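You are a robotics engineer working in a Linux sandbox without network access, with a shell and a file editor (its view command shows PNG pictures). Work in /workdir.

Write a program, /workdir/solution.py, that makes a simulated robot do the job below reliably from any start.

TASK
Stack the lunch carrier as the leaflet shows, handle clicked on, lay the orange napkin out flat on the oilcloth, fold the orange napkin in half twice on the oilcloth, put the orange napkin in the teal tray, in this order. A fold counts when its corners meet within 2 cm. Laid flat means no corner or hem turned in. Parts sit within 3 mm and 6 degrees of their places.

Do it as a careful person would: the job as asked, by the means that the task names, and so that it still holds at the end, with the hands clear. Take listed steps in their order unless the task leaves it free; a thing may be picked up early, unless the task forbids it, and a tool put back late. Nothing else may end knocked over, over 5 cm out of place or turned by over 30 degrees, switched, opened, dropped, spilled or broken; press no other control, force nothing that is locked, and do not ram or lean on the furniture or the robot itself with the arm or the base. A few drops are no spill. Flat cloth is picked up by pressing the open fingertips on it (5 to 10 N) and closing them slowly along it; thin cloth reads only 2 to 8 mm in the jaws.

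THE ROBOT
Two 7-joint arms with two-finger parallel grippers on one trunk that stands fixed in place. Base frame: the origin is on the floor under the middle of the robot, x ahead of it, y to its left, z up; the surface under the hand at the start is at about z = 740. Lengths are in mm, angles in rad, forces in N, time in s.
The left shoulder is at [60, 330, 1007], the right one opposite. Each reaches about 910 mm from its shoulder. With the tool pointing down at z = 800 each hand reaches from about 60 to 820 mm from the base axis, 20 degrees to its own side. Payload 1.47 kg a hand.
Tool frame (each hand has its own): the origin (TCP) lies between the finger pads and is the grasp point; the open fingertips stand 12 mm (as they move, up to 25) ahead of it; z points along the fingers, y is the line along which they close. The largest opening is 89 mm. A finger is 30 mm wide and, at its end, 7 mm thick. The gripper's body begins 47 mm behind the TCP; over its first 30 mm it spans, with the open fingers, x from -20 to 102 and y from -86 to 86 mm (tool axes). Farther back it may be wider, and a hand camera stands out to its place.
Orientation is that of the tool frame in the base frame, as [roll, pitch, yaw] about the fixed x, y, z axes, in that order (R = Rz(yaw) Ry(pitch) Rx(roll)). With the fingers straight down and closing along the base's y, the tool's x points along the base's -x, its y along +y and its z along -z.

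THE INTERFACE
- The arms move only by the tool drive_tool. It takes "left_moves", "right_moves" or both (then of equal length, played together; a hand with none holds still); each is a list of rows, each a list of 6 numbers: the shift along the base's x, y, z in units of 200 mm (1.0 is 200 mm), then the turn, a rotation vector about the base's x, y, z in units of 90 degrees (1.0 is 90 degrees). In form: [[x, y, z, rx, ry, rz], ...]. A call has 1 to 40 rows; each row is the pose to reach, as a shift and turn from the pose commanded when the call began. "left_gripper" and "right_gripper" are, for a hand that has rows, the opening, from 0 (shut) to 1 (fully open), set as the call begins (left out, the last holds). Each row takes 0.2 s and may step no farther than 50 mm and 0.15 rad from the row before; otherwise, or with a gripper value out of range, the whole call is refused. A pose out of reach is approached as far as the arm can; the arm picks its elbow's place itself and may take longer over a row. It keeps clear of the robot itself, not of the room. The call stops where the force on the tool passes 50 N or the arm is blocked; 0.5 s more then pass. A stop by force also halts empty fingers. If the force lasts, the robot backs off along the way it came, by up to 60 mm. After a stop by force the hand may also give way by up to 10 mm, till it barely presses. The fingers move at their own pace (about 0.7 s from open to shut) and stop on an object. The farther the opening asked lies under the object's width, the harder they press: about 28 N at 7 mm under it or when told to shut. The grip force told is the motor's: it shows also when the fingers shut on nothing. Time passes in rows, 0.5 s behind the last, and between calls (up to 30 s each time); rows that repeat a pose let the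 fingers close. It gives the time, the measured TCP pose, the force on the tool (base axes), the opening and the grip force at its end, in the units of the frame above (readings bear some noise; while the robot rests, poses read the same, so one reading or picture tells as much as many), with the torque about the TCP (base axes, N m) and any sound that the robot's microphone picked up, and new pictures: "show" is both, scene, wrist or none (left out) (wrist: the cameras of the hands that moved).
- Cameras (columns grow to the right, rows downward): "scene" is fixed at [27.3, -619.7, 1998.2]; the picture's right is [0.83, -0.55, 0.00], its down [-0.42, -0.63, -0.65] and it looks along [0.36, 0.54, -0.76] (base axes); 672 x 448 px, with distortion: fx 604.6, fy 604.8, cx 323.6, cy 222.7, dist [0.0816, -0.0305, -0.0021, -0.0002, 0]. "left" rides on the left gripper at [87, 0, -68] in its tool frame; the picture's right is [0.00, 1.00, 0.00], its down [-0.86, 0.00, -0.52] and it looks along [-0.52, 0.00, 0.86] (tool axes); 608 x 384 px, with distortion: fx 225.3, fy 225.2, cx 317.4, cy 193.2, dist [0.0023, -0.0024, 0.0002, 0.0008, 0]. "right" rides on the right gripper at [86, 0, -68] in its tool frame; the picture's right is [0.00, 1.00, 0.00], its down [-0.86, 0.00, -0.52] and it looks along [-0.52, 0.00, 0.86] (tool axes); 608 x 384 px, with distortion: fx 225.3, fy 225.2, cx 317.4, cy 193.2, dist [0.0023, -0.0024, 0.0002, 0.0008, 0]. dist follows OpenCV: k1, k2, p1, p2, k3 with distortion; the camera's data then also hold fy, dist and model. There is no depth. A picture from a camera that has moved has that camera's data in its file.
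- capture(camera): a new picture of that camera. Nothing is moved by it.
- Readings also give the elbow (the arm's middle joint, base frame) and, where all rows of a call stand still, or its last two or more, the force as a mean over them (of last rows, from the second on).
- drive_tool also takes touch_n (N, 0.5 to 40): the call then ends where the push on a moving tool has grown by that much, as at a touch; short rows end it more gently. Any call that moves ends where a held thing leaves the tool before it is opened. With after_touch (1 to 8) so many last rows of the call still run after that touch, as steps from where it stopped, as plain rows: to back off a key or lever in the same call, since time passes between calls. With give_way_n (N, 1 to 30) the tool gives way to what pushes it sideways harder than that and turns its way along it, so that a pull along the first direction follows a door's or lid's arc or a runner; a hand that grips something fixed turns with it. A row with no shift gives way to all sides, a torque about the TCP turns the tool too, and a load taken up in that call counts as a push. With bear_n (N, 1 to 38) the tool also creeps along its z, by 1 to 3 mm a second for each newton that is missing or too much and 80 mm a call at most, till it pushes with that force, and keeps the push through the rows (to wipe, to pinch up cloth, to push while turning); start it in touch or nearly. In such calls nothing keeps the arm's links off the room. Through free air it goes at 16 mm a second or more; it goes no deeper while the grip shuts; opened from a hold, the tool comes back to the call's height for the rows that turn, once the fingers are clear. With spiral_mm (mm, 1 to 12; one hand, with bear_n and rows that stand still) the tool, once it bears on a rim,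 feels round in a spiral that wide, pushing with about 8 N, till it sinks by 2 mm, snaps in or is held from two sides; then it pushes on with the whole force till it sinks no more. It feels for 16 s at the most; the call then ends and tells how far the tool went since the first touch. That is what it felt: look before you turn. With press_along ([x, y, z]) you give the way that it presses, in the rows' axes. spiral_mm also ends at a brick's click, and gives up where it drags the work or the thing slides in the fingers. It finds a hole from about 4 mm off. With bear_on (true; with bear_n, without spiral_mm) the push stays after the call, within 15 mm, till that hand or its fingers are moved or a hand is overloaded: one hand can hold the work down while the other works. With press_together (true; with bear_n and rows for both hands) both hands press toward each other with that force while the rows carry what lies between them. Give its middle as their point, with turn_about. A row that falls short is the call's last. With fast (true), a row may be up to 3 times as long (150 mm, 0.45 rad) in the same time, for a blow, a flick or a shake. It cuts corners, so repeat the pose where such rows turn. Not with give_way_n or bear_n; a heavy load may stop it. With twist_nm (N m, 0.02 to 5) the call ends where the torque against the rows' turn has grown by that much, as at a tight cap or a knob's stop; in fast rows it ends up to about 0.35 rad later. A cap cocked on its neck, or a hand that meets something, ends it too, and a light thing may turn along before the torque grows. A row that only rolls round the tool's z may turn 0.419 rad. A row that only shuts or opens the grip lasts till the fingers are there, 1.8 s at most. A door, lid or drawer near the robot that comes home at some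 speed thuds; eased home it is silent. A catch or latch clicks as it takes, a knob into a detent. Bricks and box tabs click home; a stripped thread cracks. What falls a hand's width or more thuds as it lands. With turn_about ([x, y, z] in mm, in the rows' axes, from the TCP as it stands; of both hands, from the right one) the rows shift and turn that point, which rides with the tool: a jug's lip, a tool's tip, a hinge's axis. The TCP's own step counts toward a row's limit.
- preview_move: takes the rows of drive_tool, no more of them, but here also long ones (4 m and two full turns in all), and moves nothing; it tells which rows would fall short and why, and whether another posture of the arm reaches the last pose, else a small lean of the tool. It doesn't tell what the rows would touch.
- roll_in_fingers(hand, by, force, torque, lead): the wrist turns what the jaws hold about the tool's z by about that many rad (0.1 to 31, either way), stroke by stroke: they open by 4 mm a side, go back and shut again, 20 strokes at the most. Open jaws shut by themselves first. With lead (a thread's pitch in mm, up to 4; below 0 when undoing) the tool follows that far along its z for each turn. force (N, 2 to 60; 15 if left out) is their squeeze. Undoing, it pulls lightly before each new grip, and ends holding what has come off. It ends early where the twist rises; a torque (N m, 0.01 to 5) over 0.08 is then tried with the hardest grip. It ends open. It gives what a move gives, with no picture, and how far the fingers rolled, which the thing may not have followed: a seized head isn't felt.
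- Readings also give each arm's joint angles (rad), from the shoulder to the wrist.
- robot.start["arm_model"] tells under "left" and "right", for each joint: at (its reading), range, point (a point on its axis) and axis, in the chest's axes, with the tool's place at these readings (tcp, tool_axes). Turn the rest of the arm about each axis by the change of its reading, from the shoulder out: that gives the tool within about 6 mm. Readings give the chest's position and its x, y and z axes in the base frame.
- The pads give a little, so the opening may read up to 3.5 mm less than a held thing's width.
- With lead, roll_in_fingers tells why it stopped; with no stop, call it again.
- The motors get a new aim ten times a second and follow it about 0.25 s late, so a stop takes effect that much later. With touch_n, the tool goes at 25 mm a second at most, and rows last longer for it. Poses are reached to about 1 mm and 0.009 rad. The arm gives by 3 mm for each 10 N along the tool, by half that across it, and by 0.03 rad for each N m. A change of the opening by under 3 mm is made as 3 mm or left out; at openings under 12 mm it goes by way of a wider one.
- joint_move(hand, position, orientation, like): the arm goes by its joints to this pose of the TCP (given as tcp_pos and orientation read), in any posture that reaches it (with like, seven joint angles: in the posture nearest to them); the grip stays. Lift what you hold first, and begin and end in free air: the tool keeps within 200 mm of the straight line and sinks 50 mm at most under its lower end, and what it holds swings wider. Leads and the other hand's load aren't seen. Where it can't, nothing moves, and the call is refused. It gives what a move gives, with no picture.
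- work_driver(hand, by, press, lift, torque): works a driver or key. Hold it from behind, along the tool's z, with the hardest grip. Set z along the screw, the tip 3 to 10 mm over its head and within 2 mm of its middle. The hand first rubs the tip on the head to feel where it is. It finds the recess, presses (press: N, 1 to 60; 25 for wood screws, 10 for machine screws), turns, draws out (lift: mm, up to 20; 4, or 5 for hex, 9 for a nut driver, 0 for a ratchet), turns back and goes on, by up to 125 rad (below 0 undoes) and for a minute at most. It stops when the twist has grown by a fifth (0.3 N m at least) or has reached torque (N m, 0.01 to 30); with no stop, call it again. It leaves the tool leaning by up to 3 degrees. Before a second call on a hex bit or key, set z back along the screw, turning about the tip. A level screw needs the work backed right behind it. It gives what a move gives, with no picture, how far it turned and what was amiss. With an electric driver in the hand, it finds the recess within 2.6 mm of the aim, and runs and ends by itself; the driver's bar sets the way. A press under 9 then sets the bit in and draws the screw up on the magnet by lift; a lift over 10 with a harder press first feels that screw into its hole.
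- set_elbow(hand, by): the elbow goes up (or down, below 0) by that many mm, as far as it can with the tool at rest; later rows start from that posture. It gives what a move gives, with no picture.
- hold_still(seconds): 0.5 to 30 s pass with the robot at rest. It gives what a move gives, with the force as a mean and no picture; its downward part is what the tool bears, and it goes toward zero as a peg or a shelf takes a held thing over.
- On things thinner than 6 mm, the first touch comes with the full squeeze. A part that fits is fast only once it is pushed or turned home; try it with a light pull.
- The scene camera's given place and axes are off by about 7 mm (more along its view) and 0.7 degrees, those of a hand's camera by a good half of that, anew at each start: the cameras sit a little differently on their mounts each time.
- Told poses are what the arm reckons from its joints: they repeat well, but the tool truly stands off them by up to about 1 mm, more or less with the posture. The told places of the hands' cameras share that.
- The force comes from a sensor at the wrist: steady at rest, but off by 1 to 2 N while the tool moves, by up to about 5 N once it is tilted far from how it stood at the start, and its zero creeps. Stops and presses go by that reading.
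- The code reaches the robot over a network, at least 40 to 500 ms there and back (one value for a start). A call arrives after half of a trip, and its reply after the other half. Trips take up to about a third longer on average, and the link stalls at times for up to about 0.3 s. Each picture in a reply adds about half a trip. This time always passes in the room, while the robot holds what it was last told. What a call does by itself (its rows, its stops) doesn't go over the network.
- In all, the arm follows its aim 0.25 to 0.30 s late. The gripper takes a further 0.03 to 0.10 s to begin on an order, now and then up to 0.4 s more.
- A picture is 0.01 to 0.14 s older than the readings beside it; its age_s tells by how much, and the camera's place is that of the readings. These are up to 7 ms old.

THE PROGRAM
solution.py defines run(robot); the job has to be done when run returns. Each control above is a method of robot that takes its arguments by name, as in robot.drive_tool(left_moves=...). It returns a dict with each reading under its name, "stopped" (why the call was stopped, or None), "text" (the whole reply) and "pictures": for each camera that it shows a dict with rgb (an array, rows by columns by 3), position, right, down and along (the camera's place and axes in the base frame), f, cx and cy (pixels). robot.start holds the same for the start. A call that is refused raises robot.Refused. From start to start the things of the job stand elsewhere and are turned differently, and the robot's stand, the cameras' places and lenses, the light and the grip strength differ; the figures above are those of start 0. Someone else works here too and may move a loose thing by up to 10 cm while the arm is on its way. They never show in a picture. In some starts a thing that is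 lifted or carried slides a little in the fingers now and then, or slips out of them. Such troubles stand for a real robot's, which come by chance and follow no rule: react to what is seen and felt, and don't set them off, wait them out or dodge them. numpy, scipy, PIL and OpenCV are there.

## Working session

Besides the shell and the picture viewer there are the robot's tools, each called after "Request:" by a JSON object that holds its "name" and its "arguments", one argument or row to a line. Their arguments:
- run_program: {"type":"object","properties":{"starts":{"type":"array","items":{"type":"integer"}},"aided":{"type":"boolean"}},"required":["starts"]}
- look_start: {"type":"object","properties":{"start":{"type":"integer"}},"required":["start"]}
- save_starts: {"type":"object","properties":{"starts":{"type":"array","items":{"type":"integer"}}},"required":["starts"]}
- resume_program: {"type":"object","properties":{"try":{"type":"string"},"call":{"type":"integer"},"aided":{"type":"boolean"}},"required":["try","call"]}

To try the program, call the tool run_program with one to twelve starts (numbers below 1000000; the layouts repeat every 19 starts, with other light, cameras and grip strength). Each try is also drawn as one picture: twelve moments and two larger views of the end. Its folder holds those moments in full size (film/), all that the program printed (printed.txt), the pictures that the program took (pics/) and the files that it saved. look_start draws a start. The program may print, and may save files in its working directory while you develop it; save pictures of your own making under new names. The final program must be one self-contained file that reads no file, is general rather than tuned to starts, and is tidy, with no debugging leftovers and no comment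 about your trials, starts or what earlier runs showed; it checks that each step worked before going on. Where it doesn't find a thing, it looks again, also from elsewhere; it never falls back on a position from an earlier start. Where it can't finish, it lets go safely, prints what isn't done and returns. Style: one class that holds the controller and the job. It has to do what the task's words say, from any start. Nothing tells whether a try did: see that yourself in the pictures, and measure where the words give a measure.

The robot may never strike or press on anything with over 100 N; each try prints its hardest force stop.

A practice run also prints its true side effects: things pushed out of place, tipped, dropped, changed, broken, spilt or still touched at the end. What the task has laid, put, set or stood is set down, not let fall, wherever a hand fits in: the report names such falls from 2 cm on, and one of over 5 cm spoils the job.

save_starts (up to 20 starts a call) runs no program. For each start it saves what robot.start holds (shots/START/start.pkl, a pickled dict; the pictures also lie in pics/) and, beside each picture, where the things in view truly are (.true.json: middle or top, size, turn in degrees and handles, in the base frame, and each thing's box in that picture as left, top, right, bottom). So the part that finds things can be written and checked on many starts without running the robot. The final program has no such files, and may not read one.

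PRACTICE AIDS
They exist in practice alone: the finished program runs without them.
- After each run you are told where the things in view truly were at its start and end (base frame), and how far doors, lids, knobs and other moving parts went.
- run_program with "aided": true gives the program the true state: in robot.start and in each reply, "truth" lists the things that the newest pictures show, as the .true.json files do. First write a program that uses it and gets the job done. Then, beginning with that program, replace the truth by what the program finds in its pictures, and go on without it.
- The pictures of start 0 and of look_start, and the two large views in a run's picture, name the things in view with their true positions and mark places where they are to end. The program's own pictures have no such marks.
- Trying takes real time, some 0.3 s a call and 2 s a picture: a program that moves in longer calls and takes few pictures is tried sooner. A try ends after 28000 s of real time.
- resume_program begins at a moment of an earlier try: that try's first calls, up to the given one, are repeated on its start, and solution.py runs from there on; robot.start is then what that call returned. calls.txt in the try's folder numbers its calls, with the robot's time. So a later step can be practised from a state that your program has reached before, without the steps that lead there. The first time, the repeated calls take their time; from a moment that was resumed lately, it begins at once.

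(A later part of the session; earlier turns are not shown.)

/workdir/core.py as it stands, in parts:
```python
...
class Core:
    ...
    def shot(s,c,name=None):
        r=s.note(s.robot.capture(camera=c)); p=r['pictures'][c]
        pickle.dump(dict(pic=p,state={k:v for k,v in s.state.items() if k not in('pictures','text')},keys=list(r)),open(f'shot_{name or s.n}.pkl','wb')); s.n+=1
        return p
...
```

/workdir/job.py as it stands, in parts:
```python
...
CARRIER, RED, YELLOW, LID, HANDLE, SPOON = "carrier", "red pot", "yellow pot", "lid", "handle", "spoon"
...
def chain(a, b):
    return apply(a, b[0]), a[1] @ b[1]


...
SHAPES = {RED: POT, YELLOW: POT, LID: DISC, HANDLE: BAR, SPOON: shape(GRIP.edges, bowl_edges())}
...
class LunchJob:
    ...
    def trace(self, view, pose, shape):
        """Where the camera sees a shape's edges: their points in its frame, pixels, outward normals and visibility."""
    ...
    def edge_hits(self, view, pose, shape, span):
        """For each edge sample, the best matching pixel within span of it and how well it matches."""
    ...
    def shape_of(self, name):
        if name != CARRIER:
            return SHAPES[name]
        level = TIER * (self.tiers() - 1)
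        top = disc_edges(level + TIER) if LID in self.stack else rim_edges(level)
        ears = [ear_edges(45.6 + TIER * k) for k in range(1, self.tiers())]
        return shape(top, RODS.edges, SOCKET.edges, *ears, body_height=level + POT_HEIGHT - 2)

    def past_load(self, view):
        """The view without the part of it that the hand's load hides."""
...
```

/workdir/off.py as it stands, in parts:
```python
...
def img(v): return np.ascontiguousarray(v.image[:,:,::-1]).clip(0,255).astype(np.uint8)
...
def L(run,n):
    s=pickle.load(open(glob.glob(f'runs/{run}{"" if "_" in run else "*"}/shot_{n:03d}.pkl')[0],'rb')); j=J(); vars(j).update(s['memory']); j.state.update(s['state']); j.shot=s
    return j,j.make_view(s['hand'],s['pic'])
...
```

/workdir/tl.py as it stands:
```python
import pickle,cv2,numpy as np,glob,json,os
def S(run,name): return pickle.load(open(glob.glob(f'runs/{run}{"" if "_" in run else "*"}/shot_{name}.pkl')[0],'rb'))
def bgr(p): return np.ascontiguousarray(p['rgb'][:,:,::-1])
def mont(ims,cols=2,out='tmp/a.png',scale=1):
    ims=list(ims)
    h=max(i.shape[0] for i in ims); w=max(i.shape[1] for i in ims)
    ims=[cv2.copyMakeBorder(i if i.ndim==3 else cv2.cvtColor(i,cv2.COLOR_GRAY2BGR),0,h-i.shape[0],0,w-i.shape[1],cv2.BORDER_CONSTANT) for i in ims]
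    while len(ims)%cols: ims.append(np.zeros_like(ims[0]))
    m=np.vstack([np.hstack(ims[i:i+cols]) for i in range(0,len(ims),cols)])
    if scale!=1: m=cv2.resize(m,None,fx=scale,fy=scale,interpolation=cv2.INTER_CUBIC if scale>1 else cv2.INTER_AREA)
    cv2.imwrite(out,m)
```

```bash
cd /workdir && for k in 4 12; do ./lg 010_start$k 55 | grep -E "track|gauge|spot|touch_n" | cut -c1-130 | head -18; done; ./lg 010_start0 112 | cut -c1-170;  ./lg 010_start8 170 | grep spot
```

```text
[62] track red pot True [377.3 28.4 740. ] 88.2 support 0.88 seen 144/160
[66] stack_pot/take r 2 [324.6 30.6 798.6] F [-0.2 -0.3 -0.1] gap 24.0 {'touch_n': 6}
[72] gauge red pot [-0.8 -2. -1.4] [0.1 0.4 0.4] support 0.91
[72] track carrier True [564.8 29.1 740. ] 83.8 support 0.72 seen 122/224
[80] stack_pot/lower r 14 [510.1 36.6 847.1] F [-0.3 -0.3 -1.7] gap 5.2 {'touch_n': 4} STOP the force on the tool changed by as mu
[80] track carrier True [564.7 29. 740. ] 83.6 support 0.77 seen 52/224
[90] track yellow pot True [702.4 20.2 740.1] 90.2 support 0.99 seen 151/160
[94] stack_pot/take r 2 [660.9 -12.3 798.2] F [-0.2 -0.2 -0.1] gap 24.0 {'touch_n': 6}
[99] gauge yellow pot [-0.2 0.5 -0.5] [0.4 0.4 -0.2] support 0.96
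[99] track carrier True [563.7 30.6 740. ] 83.7 support 0.81 seen 121/272
[106] stack_pot/lower r 8 [518.7 1.9 894.6] F [-0.6 -0.4 -2.1] gap 5.2 {'touch_n': 4} STOP the force on the tool changed by as muc
[106] track carrier False [563.7 30.6 740. ] 83.7 support 0.40 seen 47/272
[108] gauge yellow pot [0.3 -0.1 -0.2] [0. -0.1 -0. ] support 0.95
[108] track carrier True [563.7 30.5 740. ] 83.8 support 0.80 seen 127/272
[114] stack_pot/lower r 8 [518.9 2.2 894.5] F [-0.2 -0.3 -2.3] gap 5.2 {'touch_n': 4} STOP the force on the tool changed by as muc
[114] track carrier False [563.7 30.5 740. ] 83.8 support 0.46 seen 47/272
[117] gauge yellow pot [-0.1 0. -0.2] [-0. 0.1 0. ] support 0.97
[117] track carrier True [563.9 30.8 740. ] 83.7 support 0.79 seen 126/272
[55] spot yellow pot True [701.9 18.6 740.1] 90.3 [-0. -0. 1.]
[57] spot red pot False
[62] spot red pot True [391.1 28.6 740. ] 80.9 [-0. 0. 1.]
[71] track red pot True [391.5 29.1 740. ] 80.4 support 0.88 seen 138/160
[76] stack_pot/take r 2 [340.2 38.2 799.1] F [-0.2 0.3 0. ] gap 24.1 {'touch_n': 6}
[83] gauge red pot [-0.5 -0.7 -0.7] [0.4 0.2 0.2] support 0.93
[83] track carrier True [534.2 21.1 740. ] -88.7 support 0.69 seen 104/224
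[92] stack_pot/lower r 14 [480.8 20.4 847.1] F [-0.7 0.2 -1.7] gap 5.2 {'touch_n': 4} STOP the force on the tool changed by as muc
[92] track carrier False [534.2 21.1 740. ] -88.7 support 0.46 seen 35/224
[96] gauge red pot [-0.4 -0.1 -0.2] [0.1 0.3 0. ] support 0.93
[96] track carrier True [533.9 20.9 740. ] -88.7 support 0.68 seen 104/224
[105] stack_pot/lower r 14 [480.6 20.5 850.7] F [-0.5 0.1 -1.9] gap 5.2 {'touch_n': 4} STOP the force on the tool changed by as mu
[105] track carrier False [533.9 20.9 740. ] -88.7 support 0.47 seen 36/224
[108] gauge red pot [0.1 0.5 -3.2] [0.2 0.1 -0. ] support 0.93
[108] track carrier True [533.7 21.2 740.1] -88.7 support 0.69 seen 102/224
[118] stack_pot/lower r 14 [480. 21. 850.6] F [-0.5 0. -1.6] gap 5.2 {'touch_n': 4} STOP the force on the tool changed by as much 
[118] track carrier False [533.7 21.2 740.1] -88.7 support 0.46 seen 35/224
[121] gauge red pot [-0.4 0.1 -0.2] [0.1 0.2 -0. ] support 0.92
[113] put_lid/take r 5 [473. -175.6 805.9] F [0.1 -0.2 0. ] gap 43.7
[116] put_lid/take r 2 [473. -175.8 776.3] F [-1. -0.4 3. ] gap 43.7 {'touch_n': 6}
[117] take/set_gap r 2 [473.6 -175.4 778.1] F [-1.2 -0.4 6.9] gap 22.0
[118] put_lid/take r 2 [472.7 -175.5 792.6] F [0.1 0. -0.9] gap 22.0
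[122] line_up/travel r 14 [546.2 38.5 980.9] F [0.1 -0.1 -0.8] gap 22.0
[122] LOOK 018 right guard/put_lid/line_up
[122] gauge lid [0.1 -0.2 0.2] [-0. 0.2 -0. ] support 0.92
[122] track carrier True [547.5 37.7 740. ] 178.9 support 0.63 seen 144/320
[123] put_lid/lower r 2 [547.2 38.4 953. ] F [0.1 -0.1 -0.6] gap 22.0
[125] put_lid/lower r 4 [546.4 38.7 938.1] F [0.3 -0.1 -1. ] gap 22.0
[126] put_lid/lower r 3 [546.7 38.7 921.8] F [0.3 0. 0.3] gap 22.0 {'touch_n': 4} STOP the force on the tool changed by as much as was asked; the
[128] let_go/set_gap r 2 [546.8 38.7 921.8] F [0.2 -0.1 0. ] gap 43.7
[129] put_lid/let_go r 4 [545.9 38.6 981.9] F [0.2 0.1 -0.2] gap 43.7
[132] look_at/travel r 7 [589.5 -99.9 1040.1] F [0.2 -0.2 0.1] gap 0.0
[132] LOOK 019 right take/search/look_at
[132] spot handle True [665.8 -142.8 740. ] -4.7 [0. 0. 1.]
[134] take/travel r 9 [664.9 -143. 884.1] F [0.1 -0.3 -0.2] gap 33.8
[134] LOOK 020 right guard/put_handle/take
[134] track handle True [665.5 -142.8 740. ] -4.8 support 0.84 seen 64/80
[136] put_handle/take r 5 [664.9 -142.4 803.6] F [0.2 -0.3 -0.4] gap 33.8
[139] put_handle/take r 2 [664.7 -142.7 774.3] F [0.2 -0.2 -0.2] gap 33.8 {'touch_n': 6}
[140] take/set_gap r 2 [664.7 -142.7 774.5] F [0. -0.2 -0.4] gap 17.9
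[141] put_handle/take r 2 [664.3 -142.8 789.6] F [0.1 -0.2 -0.8] gap 17.9
[145] line_up/travel r 14 [545.9 37.5 977.7] F [0.2 -0.1 -0.8] gap 17.9
[145] LOOK 021 right guard/put_handle/line_up
[145] gauge handle [0.4 -0.4 -0.2] [0. 0.7 -0.1] support 0.88
[145] track carrier True [547.2 37.7 740. ] 178.7 support 0.78 seen 78/284
[146] put_handle/lower r 3 [545.4 38.3 972. ] F [0.1 -0.4 -0.9] gap 17.9
[148] put_handle/lower r 4 [545.8 38.5 953.5] F [0. -0.3 0.5] gap 17.9 {'touch_n': 4} STOP the force on the tool changed by as much as was asked; the
[148] LOOK 022 right run/guard/put_handle
[151] put_handle/set_gap r 10 [546.7 38.6 947. ] F [-3.5 -7.8 26.2] gap 17.5 {'bear_n': 30, 'press_along': [0, 0, -1]}
[151] text: heard: snap
[151] LOOK 023 right run/guard/put_handle
[154] let_go/set_gap r 2 [546.6 38.4 946.9] F [0.5 -0.1 -0.3] gap 33.4
[156] put_handle/let_go r 4 [544.9 38.1 988.2] F [0.2 -0.2 -0.6] gap 33.4
[158] look_at/travel r 6 [567.4 37.3 1039.2] F [0.2 -0.4 0. ] gap 0.0
[158] LOOK 024 right <lambda>/search/look_at
[158] spot carrier False
[162] look_at/travel r 15 [554. 19.1 1039.7] F [0.1 -0.8 0. ] gap 0.0
[162] LOOK 025 right <lambda>/search/look_at
[162] spot carrier False
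[166] look_at/travel r 15 [590.8 -100.2 1039.8] F [0.2 -0.6 0. ] gap 0.0
[166] LOOK 026 right <lambda>/search/look_at
[166] spot carrier False
[170] look_at/travel r 15 [446.8 -38.9 1040. ] F [0.3 -0.9 -0.1] gap 0.0
[170] LOOK 027 right <lambda>/search/look_at
[170] spot carrier True [547.7 37.7 739.9] 178.5 [-0. -0. 1.]
[174] spot carrier False
[178] spot carrier False
[182] spot carrier False
[186] spot carrier False
[190] spot carrier False
[192] spot carrier False
[195] spot carrier False
[199] spot carrier False
```

```bash
cd /workdir && cat > t3.py <<'E'
from off import *
ims=[]
for run in ('010_start0','010_start4','010_start12'):
    for f in sorted(glob.glob(f'runs/{run}/shot_*.pkl')):
        n=int(f[-7:-4]); j,v=L(run,n); w=j.shot['who']
        if j.held[v.hand] and len(ims)<{'0':9,'4':11,'2':12}[run[-1]] and not (run[-1]=='4' and len(j.stack)<2) and not (run[-1]=='2' and 'line' in w):
            im=img(v); vv=j.past_load(v)
            for vw,p,sh in ((vv,j.parts[CARRIER],j.shape_of(CARRIER)),(v,chain(v.tool,j.held[v.hand].pose),SHAPES[j.held[v.hand].name])):
                _,px,_,seen=j.trace(vw,p,sh); h=j.edge_hits(vw,p,sh,1.5)
                for q,s,wt in zip(px,seen,h.weight):
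                    if s: cv2.circle(im,tuple(np.round(q).astype(int)),1,(0,255,0) if wt>.5 else (255,0,255),-1)
            cv2.putText(im,f'{run[4:]} {n} {w[-20:]}',(5,378),0,0.5,(0,0,255),1); ims.append(im)
mont(ims,3)
E
python t3.py
```

```text
(no output)
```

View /workdir/tmp/a.png

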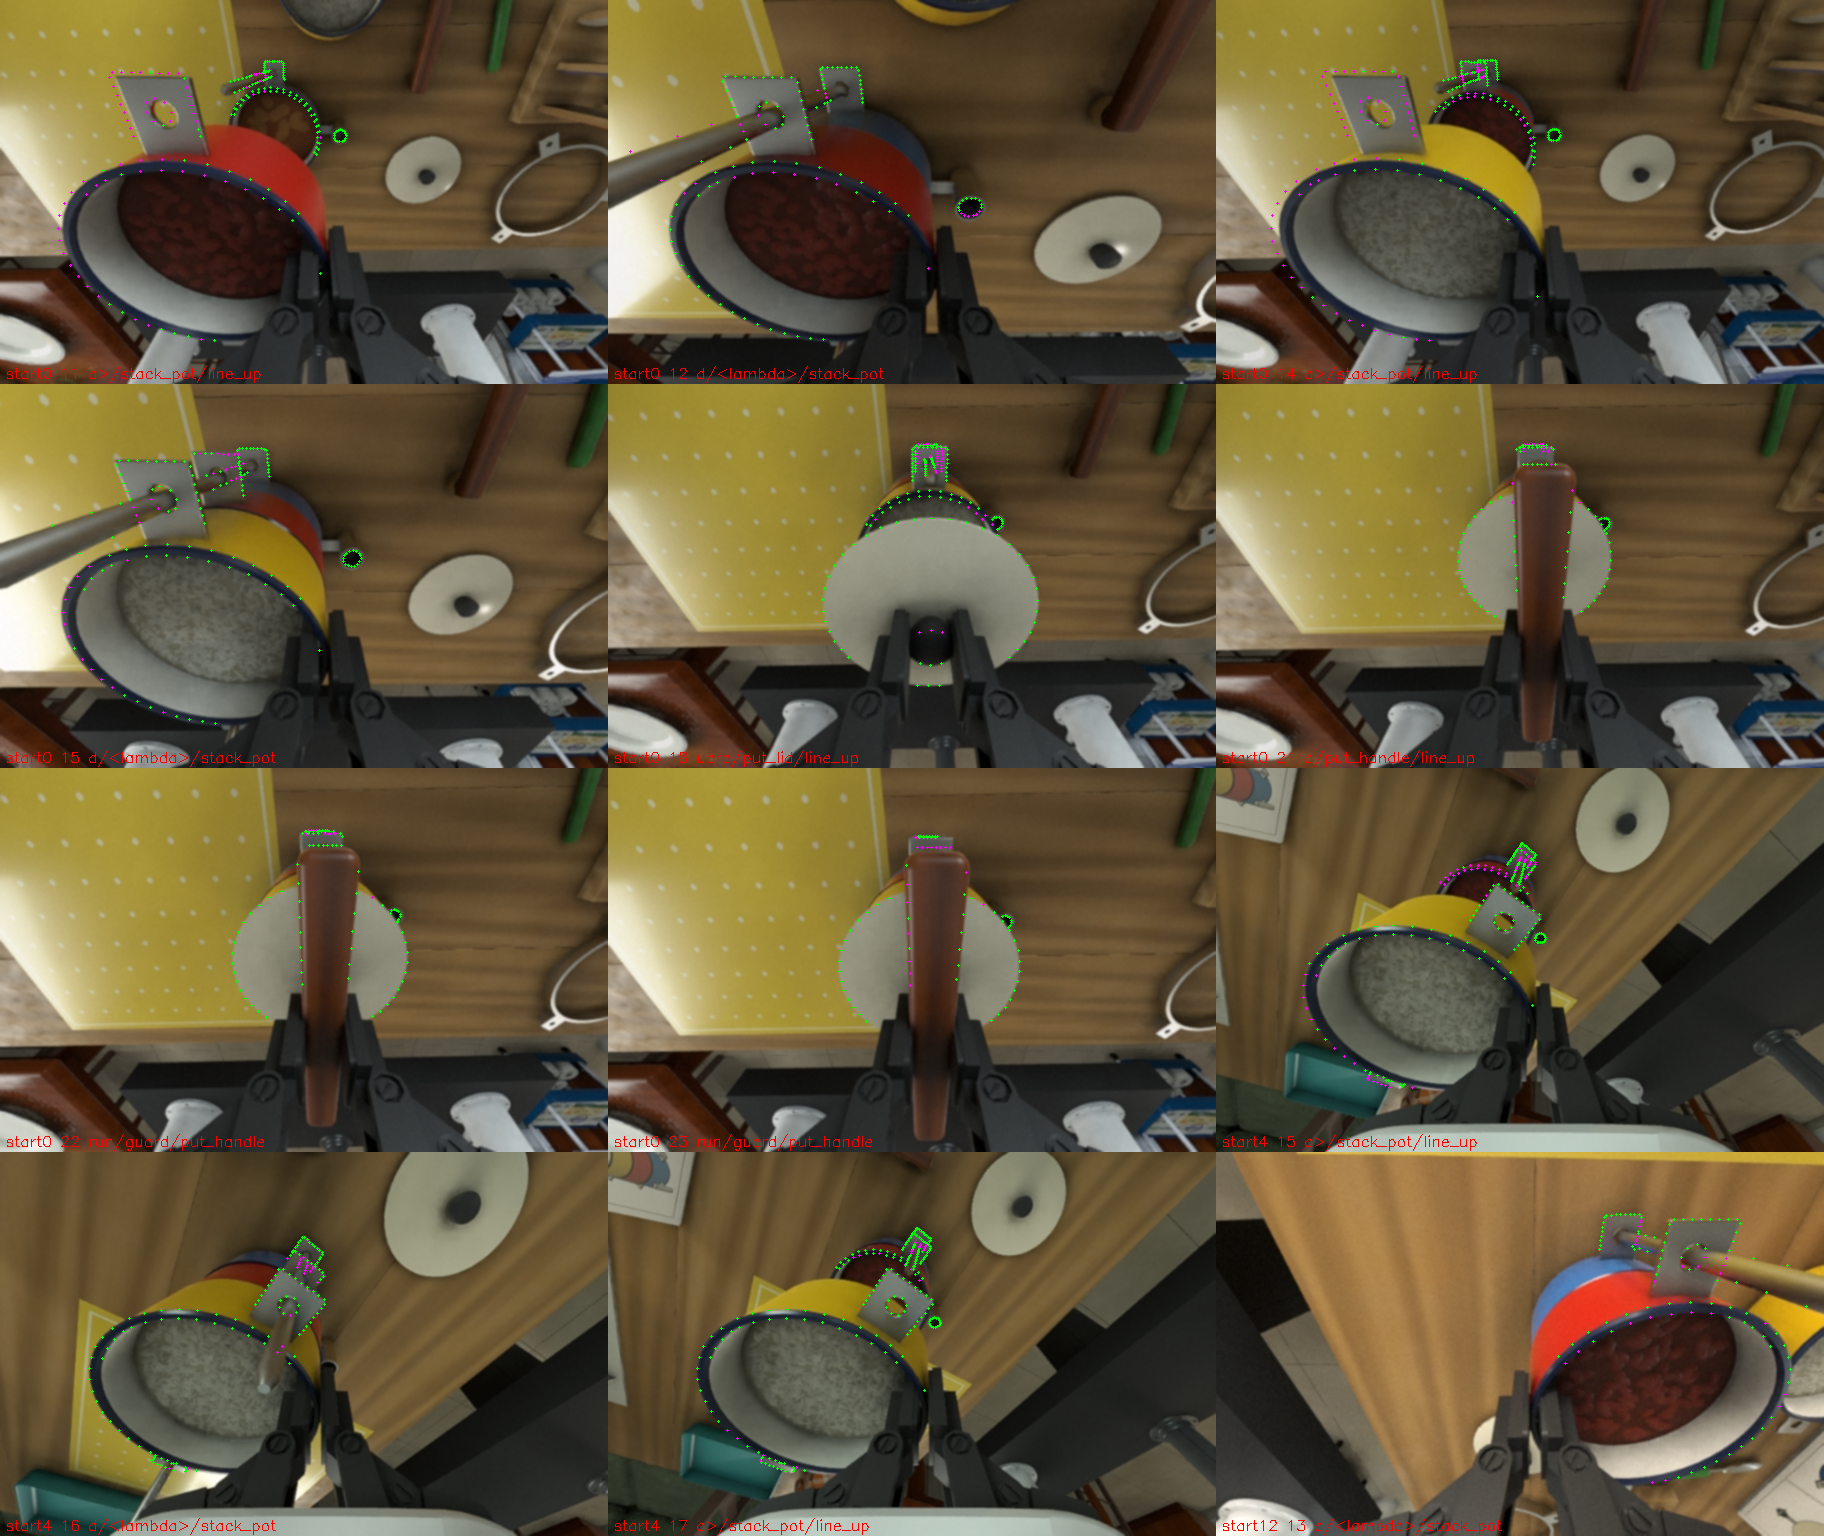

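```bash
cd /workdir && wc -l src/*.py && cat src/00_head.py
```

```text
  230 src/00_head.py
  156 src/10_motion.py
  206 src/20_camera.py
   66 src/30_edges.py
  173 src/40_parts.py
  203 src/50_carrier.py
 1034 total
"""Stack the lunch carrier, then spread the napkin, fold it twice and lay it in the tray.

Lengths are in mm and angles in degrees unless a name says otherwise. A pose is a pair
(position, rotation matrix) in the base frame.
"""
from types import SimpleNamespace

import cv2
import numpy as np
from scipy import ndimage
from scipy.optimize import least_squares
from scipy.spatial.transform import Rotation

LEFT, RIGHT = "left", "right"
OTHER = {LEFT: RIGHT, RIGHT: LEFT}
X, Y, UP = np.eye(3)
TABLE = 740.0

# The robot.
SHOULDER = {LEFT: np.array([60.0, 330.0, 1007.0]), RIGHT: np.array([60.0, -330.0, 1007.0])}
ARM_LENGTH, WRIST_OFFSET, TOOL_LENGTH = 648.0, 76.0, 247.0
FULL_GAP = 89.0
DOWN = np.diag([-1.0, 1.0, -1.0])
CAMERA_PLACE = np.array([86.5, 0.0, -68.0])
CAMERA_ALONG = np.array([-0.518, 0.0, 0.855])
SAFE_HEIGHT = 1005.0

# The things of the job.
OILCLOTH_HALF = np.array([200.0, 190.0])
DOT_PITCH = np.array([40.0, 38.0])
POT_RADIUS, POT_HEIGHT, RIM_RADIUS = 55.5, 54.0, 53.3
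ROD_OFFSET, ROD_HEIGHT = 68.0, 191.0
SOCKET_OFFSET, SOCKET_HEIGHT = 80.0, 45.0
TIER = 48.0
CARRIER, RED, YELLOW, LID, HANDLE, SPOON = "carrier", "red pot", "yellow pot", "lid", "handle", "spoon"

# How the inside of an edge differs from its outside.
ANY, DARK, REDDISH, GREEN = range(4)


def vec(*values):
    return np.array(values, float)


def norm(v):
    return np.linalg.norm(v, axis=-1)


def unit(v):
    v = np.asarray(v, float)
    return v / np.maximum(norm(v), 1e-9)[..., None]


def at_height(point, z):
    return vec(point[0], point[1], z)


def heading(v):
    return np.degrees(np.arctan2(v[1], v[0]))


def toward(angle):
    return vec(np.cos(np.radians(angle)), np.sin(np.radians(angle)), 0.0)


def wrap(value, period=360.0):
    return (value + period / 2) % period - period / 2


def turn(axis, angle):
    return Rotation.from_rotvec(unit(axis) * np.radians(angle)).as_matrix()


def facing(yaw, pitch=0.0):
    """Tool pointing down, its camera looking toward yaw; pitch tips the fingers to the camera's side."""
    return turn(UP, yaw) @ turn(Y, pitch) @ DOWN


def axes(z, x):
    """Rotation with the given z axis and an x axis as near to x as it can be."""
    y = unit(np.cross(z, x))
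    return np.column_stack([np.cross(y, unit(z)), y, unit(z)])


def apply(pose, points):
    return np.asarray(points, float) @ pose[1].T + pose[0]


def chain(a, b):
    return apply(a, b[0]), a[1] @ b[1]


def inverse(pose):
    return -pose[1].T @ pose[0], pose[1].T


def shifted(pose, by):
    return pose[0] + by, pose[1]


def nudged(pose, change):
    """The pose after a shift (first three values) and a turn in rad (last three) along its own axes."""
    return chain(pose, (change[:3], Rotation.from_rotvec(change[3:]).as_matrix()))


def angle_between(a, b):
    return np.degrees(Rotation.from_matrix(a @ b.T).magnitude())


def box_corners(xs, ys, zs):
    return np.array([(x, y, z) for x in xs for y in ys for z in zs], float)


def grid(xs, ys, z):
    return np.stack(np.broadcast_arrays(np.asarray(xs, float)[:, None], np.asarray(ys, float)[None, :], z), -1)


def edge_rows(points, tangents, tube=0.0, section=(0, 0), contrast=ANY, end=(0, 0, 0)):
    """Samples of an edge; seen from above, its outside lies to the right of the tangent.

    The edge may be the outline of a bar with a rounding radius (tube) and a half width and height (section).
    The edge across a bar's end gives the way that the end faces.
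    """
    tangents = tangents + 0 * points
    up = np.where(abs(tangents[:, 2:]) > 0.9, Y, UP)
    return np.column_stack([points, tangents, section[0] * np.cross(tangents, up), section[1] * up,
                            np.tile([*end, tube, contrast], (len(points), 1))])


def ring(radius, count):
    return radius * np.array([toward(angle) for angle in np.arange(count) * 360 / count])


def circle_edge(centre, radius, count, sense=1, **profile):
    return edge_rows(centre + ring(radius, count), np.cross(UP, ring(sense, count)), **profile)


def line_edge(start, stop, count, **profile):
    return edge_rows(np.linspace(start, stop, 2 * count + 1)[1::2], unit(np.subtract(stop, start)), **profile)


def both_sides(start, stop, count, **profile):
    return np.vstack([line_edge(start, stop, count, **profile), line_edge(stop, start, count, **profile)])


def shape(*edges, body_height=-np.inf):
    """The edges of a part in its own frame; a pot-wide body of this height may hide some."""
    return SimpleNamespace(edges=np.vstack(edges), body_height=body_height)


def rim_edges(foot):
    return np.vstack([circle_edge((foot + 52.8) * UP, RIM_RADIUS, 48, sense, section=(1.45, 1.1), contrast=DARK)
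                      for sense in (1, -1)])


def ear_edges(z):
    """The two flat ears that take the rods, along x."""
    corners = vec((59, -11, 0), (79, -11, 0), (79, 11, 0), (59, 11, 0))
    return np.vstack([line_edge(side * a + z * UP, side * b + z * UP, 8)
                      for side in (1, -1) for a, b in zip(corners, corners[1:])])


def knob_edges(foot):
    return circle_edge((foot + 26) * UP, 8.8, 12, tube=2, contrast=DARK)


def disc_edges(foot):
    return np.vstack([circle_edge((foot + 7.6) * UP, 55.2, 48, tube=1), knob_edges(foot)])


def bar_edges():
    """The handle's bar, along x; the caps under it end at z = 0."""
    ends = [line_edge(75 * x + 22 * UP - 6 * along, 75 * x + 22 * UP + 6 * along, 8,
                      tube=1.5, section=(0, 7), contrast=REDDISH, end=x) for x in (X, -X) for along in (Y, UP)]
    return np.vstack(ends + [both_sides((-74, 0, 22), (74, 0, 22), 24, tube=1.5, section=(7.5, 6.5), contrast=REDDISH)])


def grip_edges():
    """The spoon's green grip, which rises along z from its end."""
    ends = [line_edge(4 * UP - 2 * along, 4 * UP + 2 * along, 5, tube=4, contrast=GREEN, end=-UP) for along in (X, Y)]
    return np.vstack(ends + [both_sides(6 * UP, 82 * UP, 20, tube=6, contrast=GREEN)])


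def bowl_edges():
    """The rim of the spoon's bowl, which is wide along x and hollow toward -y."""
    flat = vec((16, 0, 0), (0, 0, 24), (0, 0, 0))
    return edge_rows(ring(1, 24) @ flat + (0, -1, 128), unit(np.cross(UP, ring(1, 24)) @ flat))


RIM = shape(rim_edges(0))
EARS = shape(ear_edges(45.6), body_height=POT_HEIGHT)
POT = shape(RIM.edges, EARS.edges, *[circle_edge(vec(x, 0, 45.6), 4, 8) for x in (ROD_OFFSET, -ROD_OFFSET)],
            body_height=POT_HEIGHT)
DISC, KNOB = shape(disc_edges(0)), shape(knob_edges(0))
RODS = shape(ear_edges(20), *[both_sides((x, 0, 40), (x, 0, ROD_HEIGHT - 12), 16, tube=3) for x in (ROD_OFFSET, -ROD_OFFSET)])
SOCKET = shape(circle_edge(vec(0, SOCKET_OFFSET, SOCKET_HEIGHT), 7.5, 16, contrast=DARK))
BAR, GRIP = shape(bar_edges()), shape(grip_edges())
SHAPES = {RED: POT, YELLOW: POT, LID: DISC, HANDLE: BAR, SPOON: shape(GRIP.edges, bowl_edges())}

# Convex pieces that cover what a held part hides from the camera.
POT_BULK = [np.vstack([ring(POT_RADIUS, 24) + z * UP for z in (0, POT_HEIGHT)]),
            box_corners((-79, 79), (-11, 11), (43, 46))]
BULK = {RED: POT_BULK, YELLOW: POT_BULK, LID: [DISC.edges[:, :3]],
        HANDLE: [box_corners((-77, 77), (-9, 9), (0, 30))],
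        SPOON: [box_corners((-6, 6), (-6, 6), (0, 104)), box_corners((-16, 16), (-6, 8), (104, 152))]}

# How far a part may be off along and about its own axes when its pose is fitted.
ON_TABLE = (20, 20, 0.3, 0.02, 0.02, 10)
IN_PINCH = (3, 3, 3, 4, 4, 3)

POT_GAP = 24.0
CALIBRATION_VIEWS = {
    LEFT: [(60, -70, 200, 20), (-90, -30, 280, 10), (0, 110, 110, 20), (0, 0, 250, 10), (-40, 40, 160, 20)],
    RIGHT: [(20, -130, 170, 20), (-150, 20, 110, 15), (-130, -130, 260, 20), (-60, -90, 150, 0), (-60, -90, 230, 20)]}
SEARCH_VIEWS = [(570, -100, 180), (440, -20, 110), (650, -150, 200), (430, -150, 180), (560, 80, 150), (450, 150, 220)]


class LunchJob:
    """The two-arm controller and the job it does."""

    def __init__(self, robot):
        self.robot = robot
        self.state = dict(robot.start)
        self.mount = {LEFT: np.zeros(6), RIGHT: np.zeros(6)}
        self.oilcloth = None
        self.aim = {}
        self.parts = {}
        self.stack = [CARRIER]
        self.held = {LEFT: None, RIGHT: None}
```

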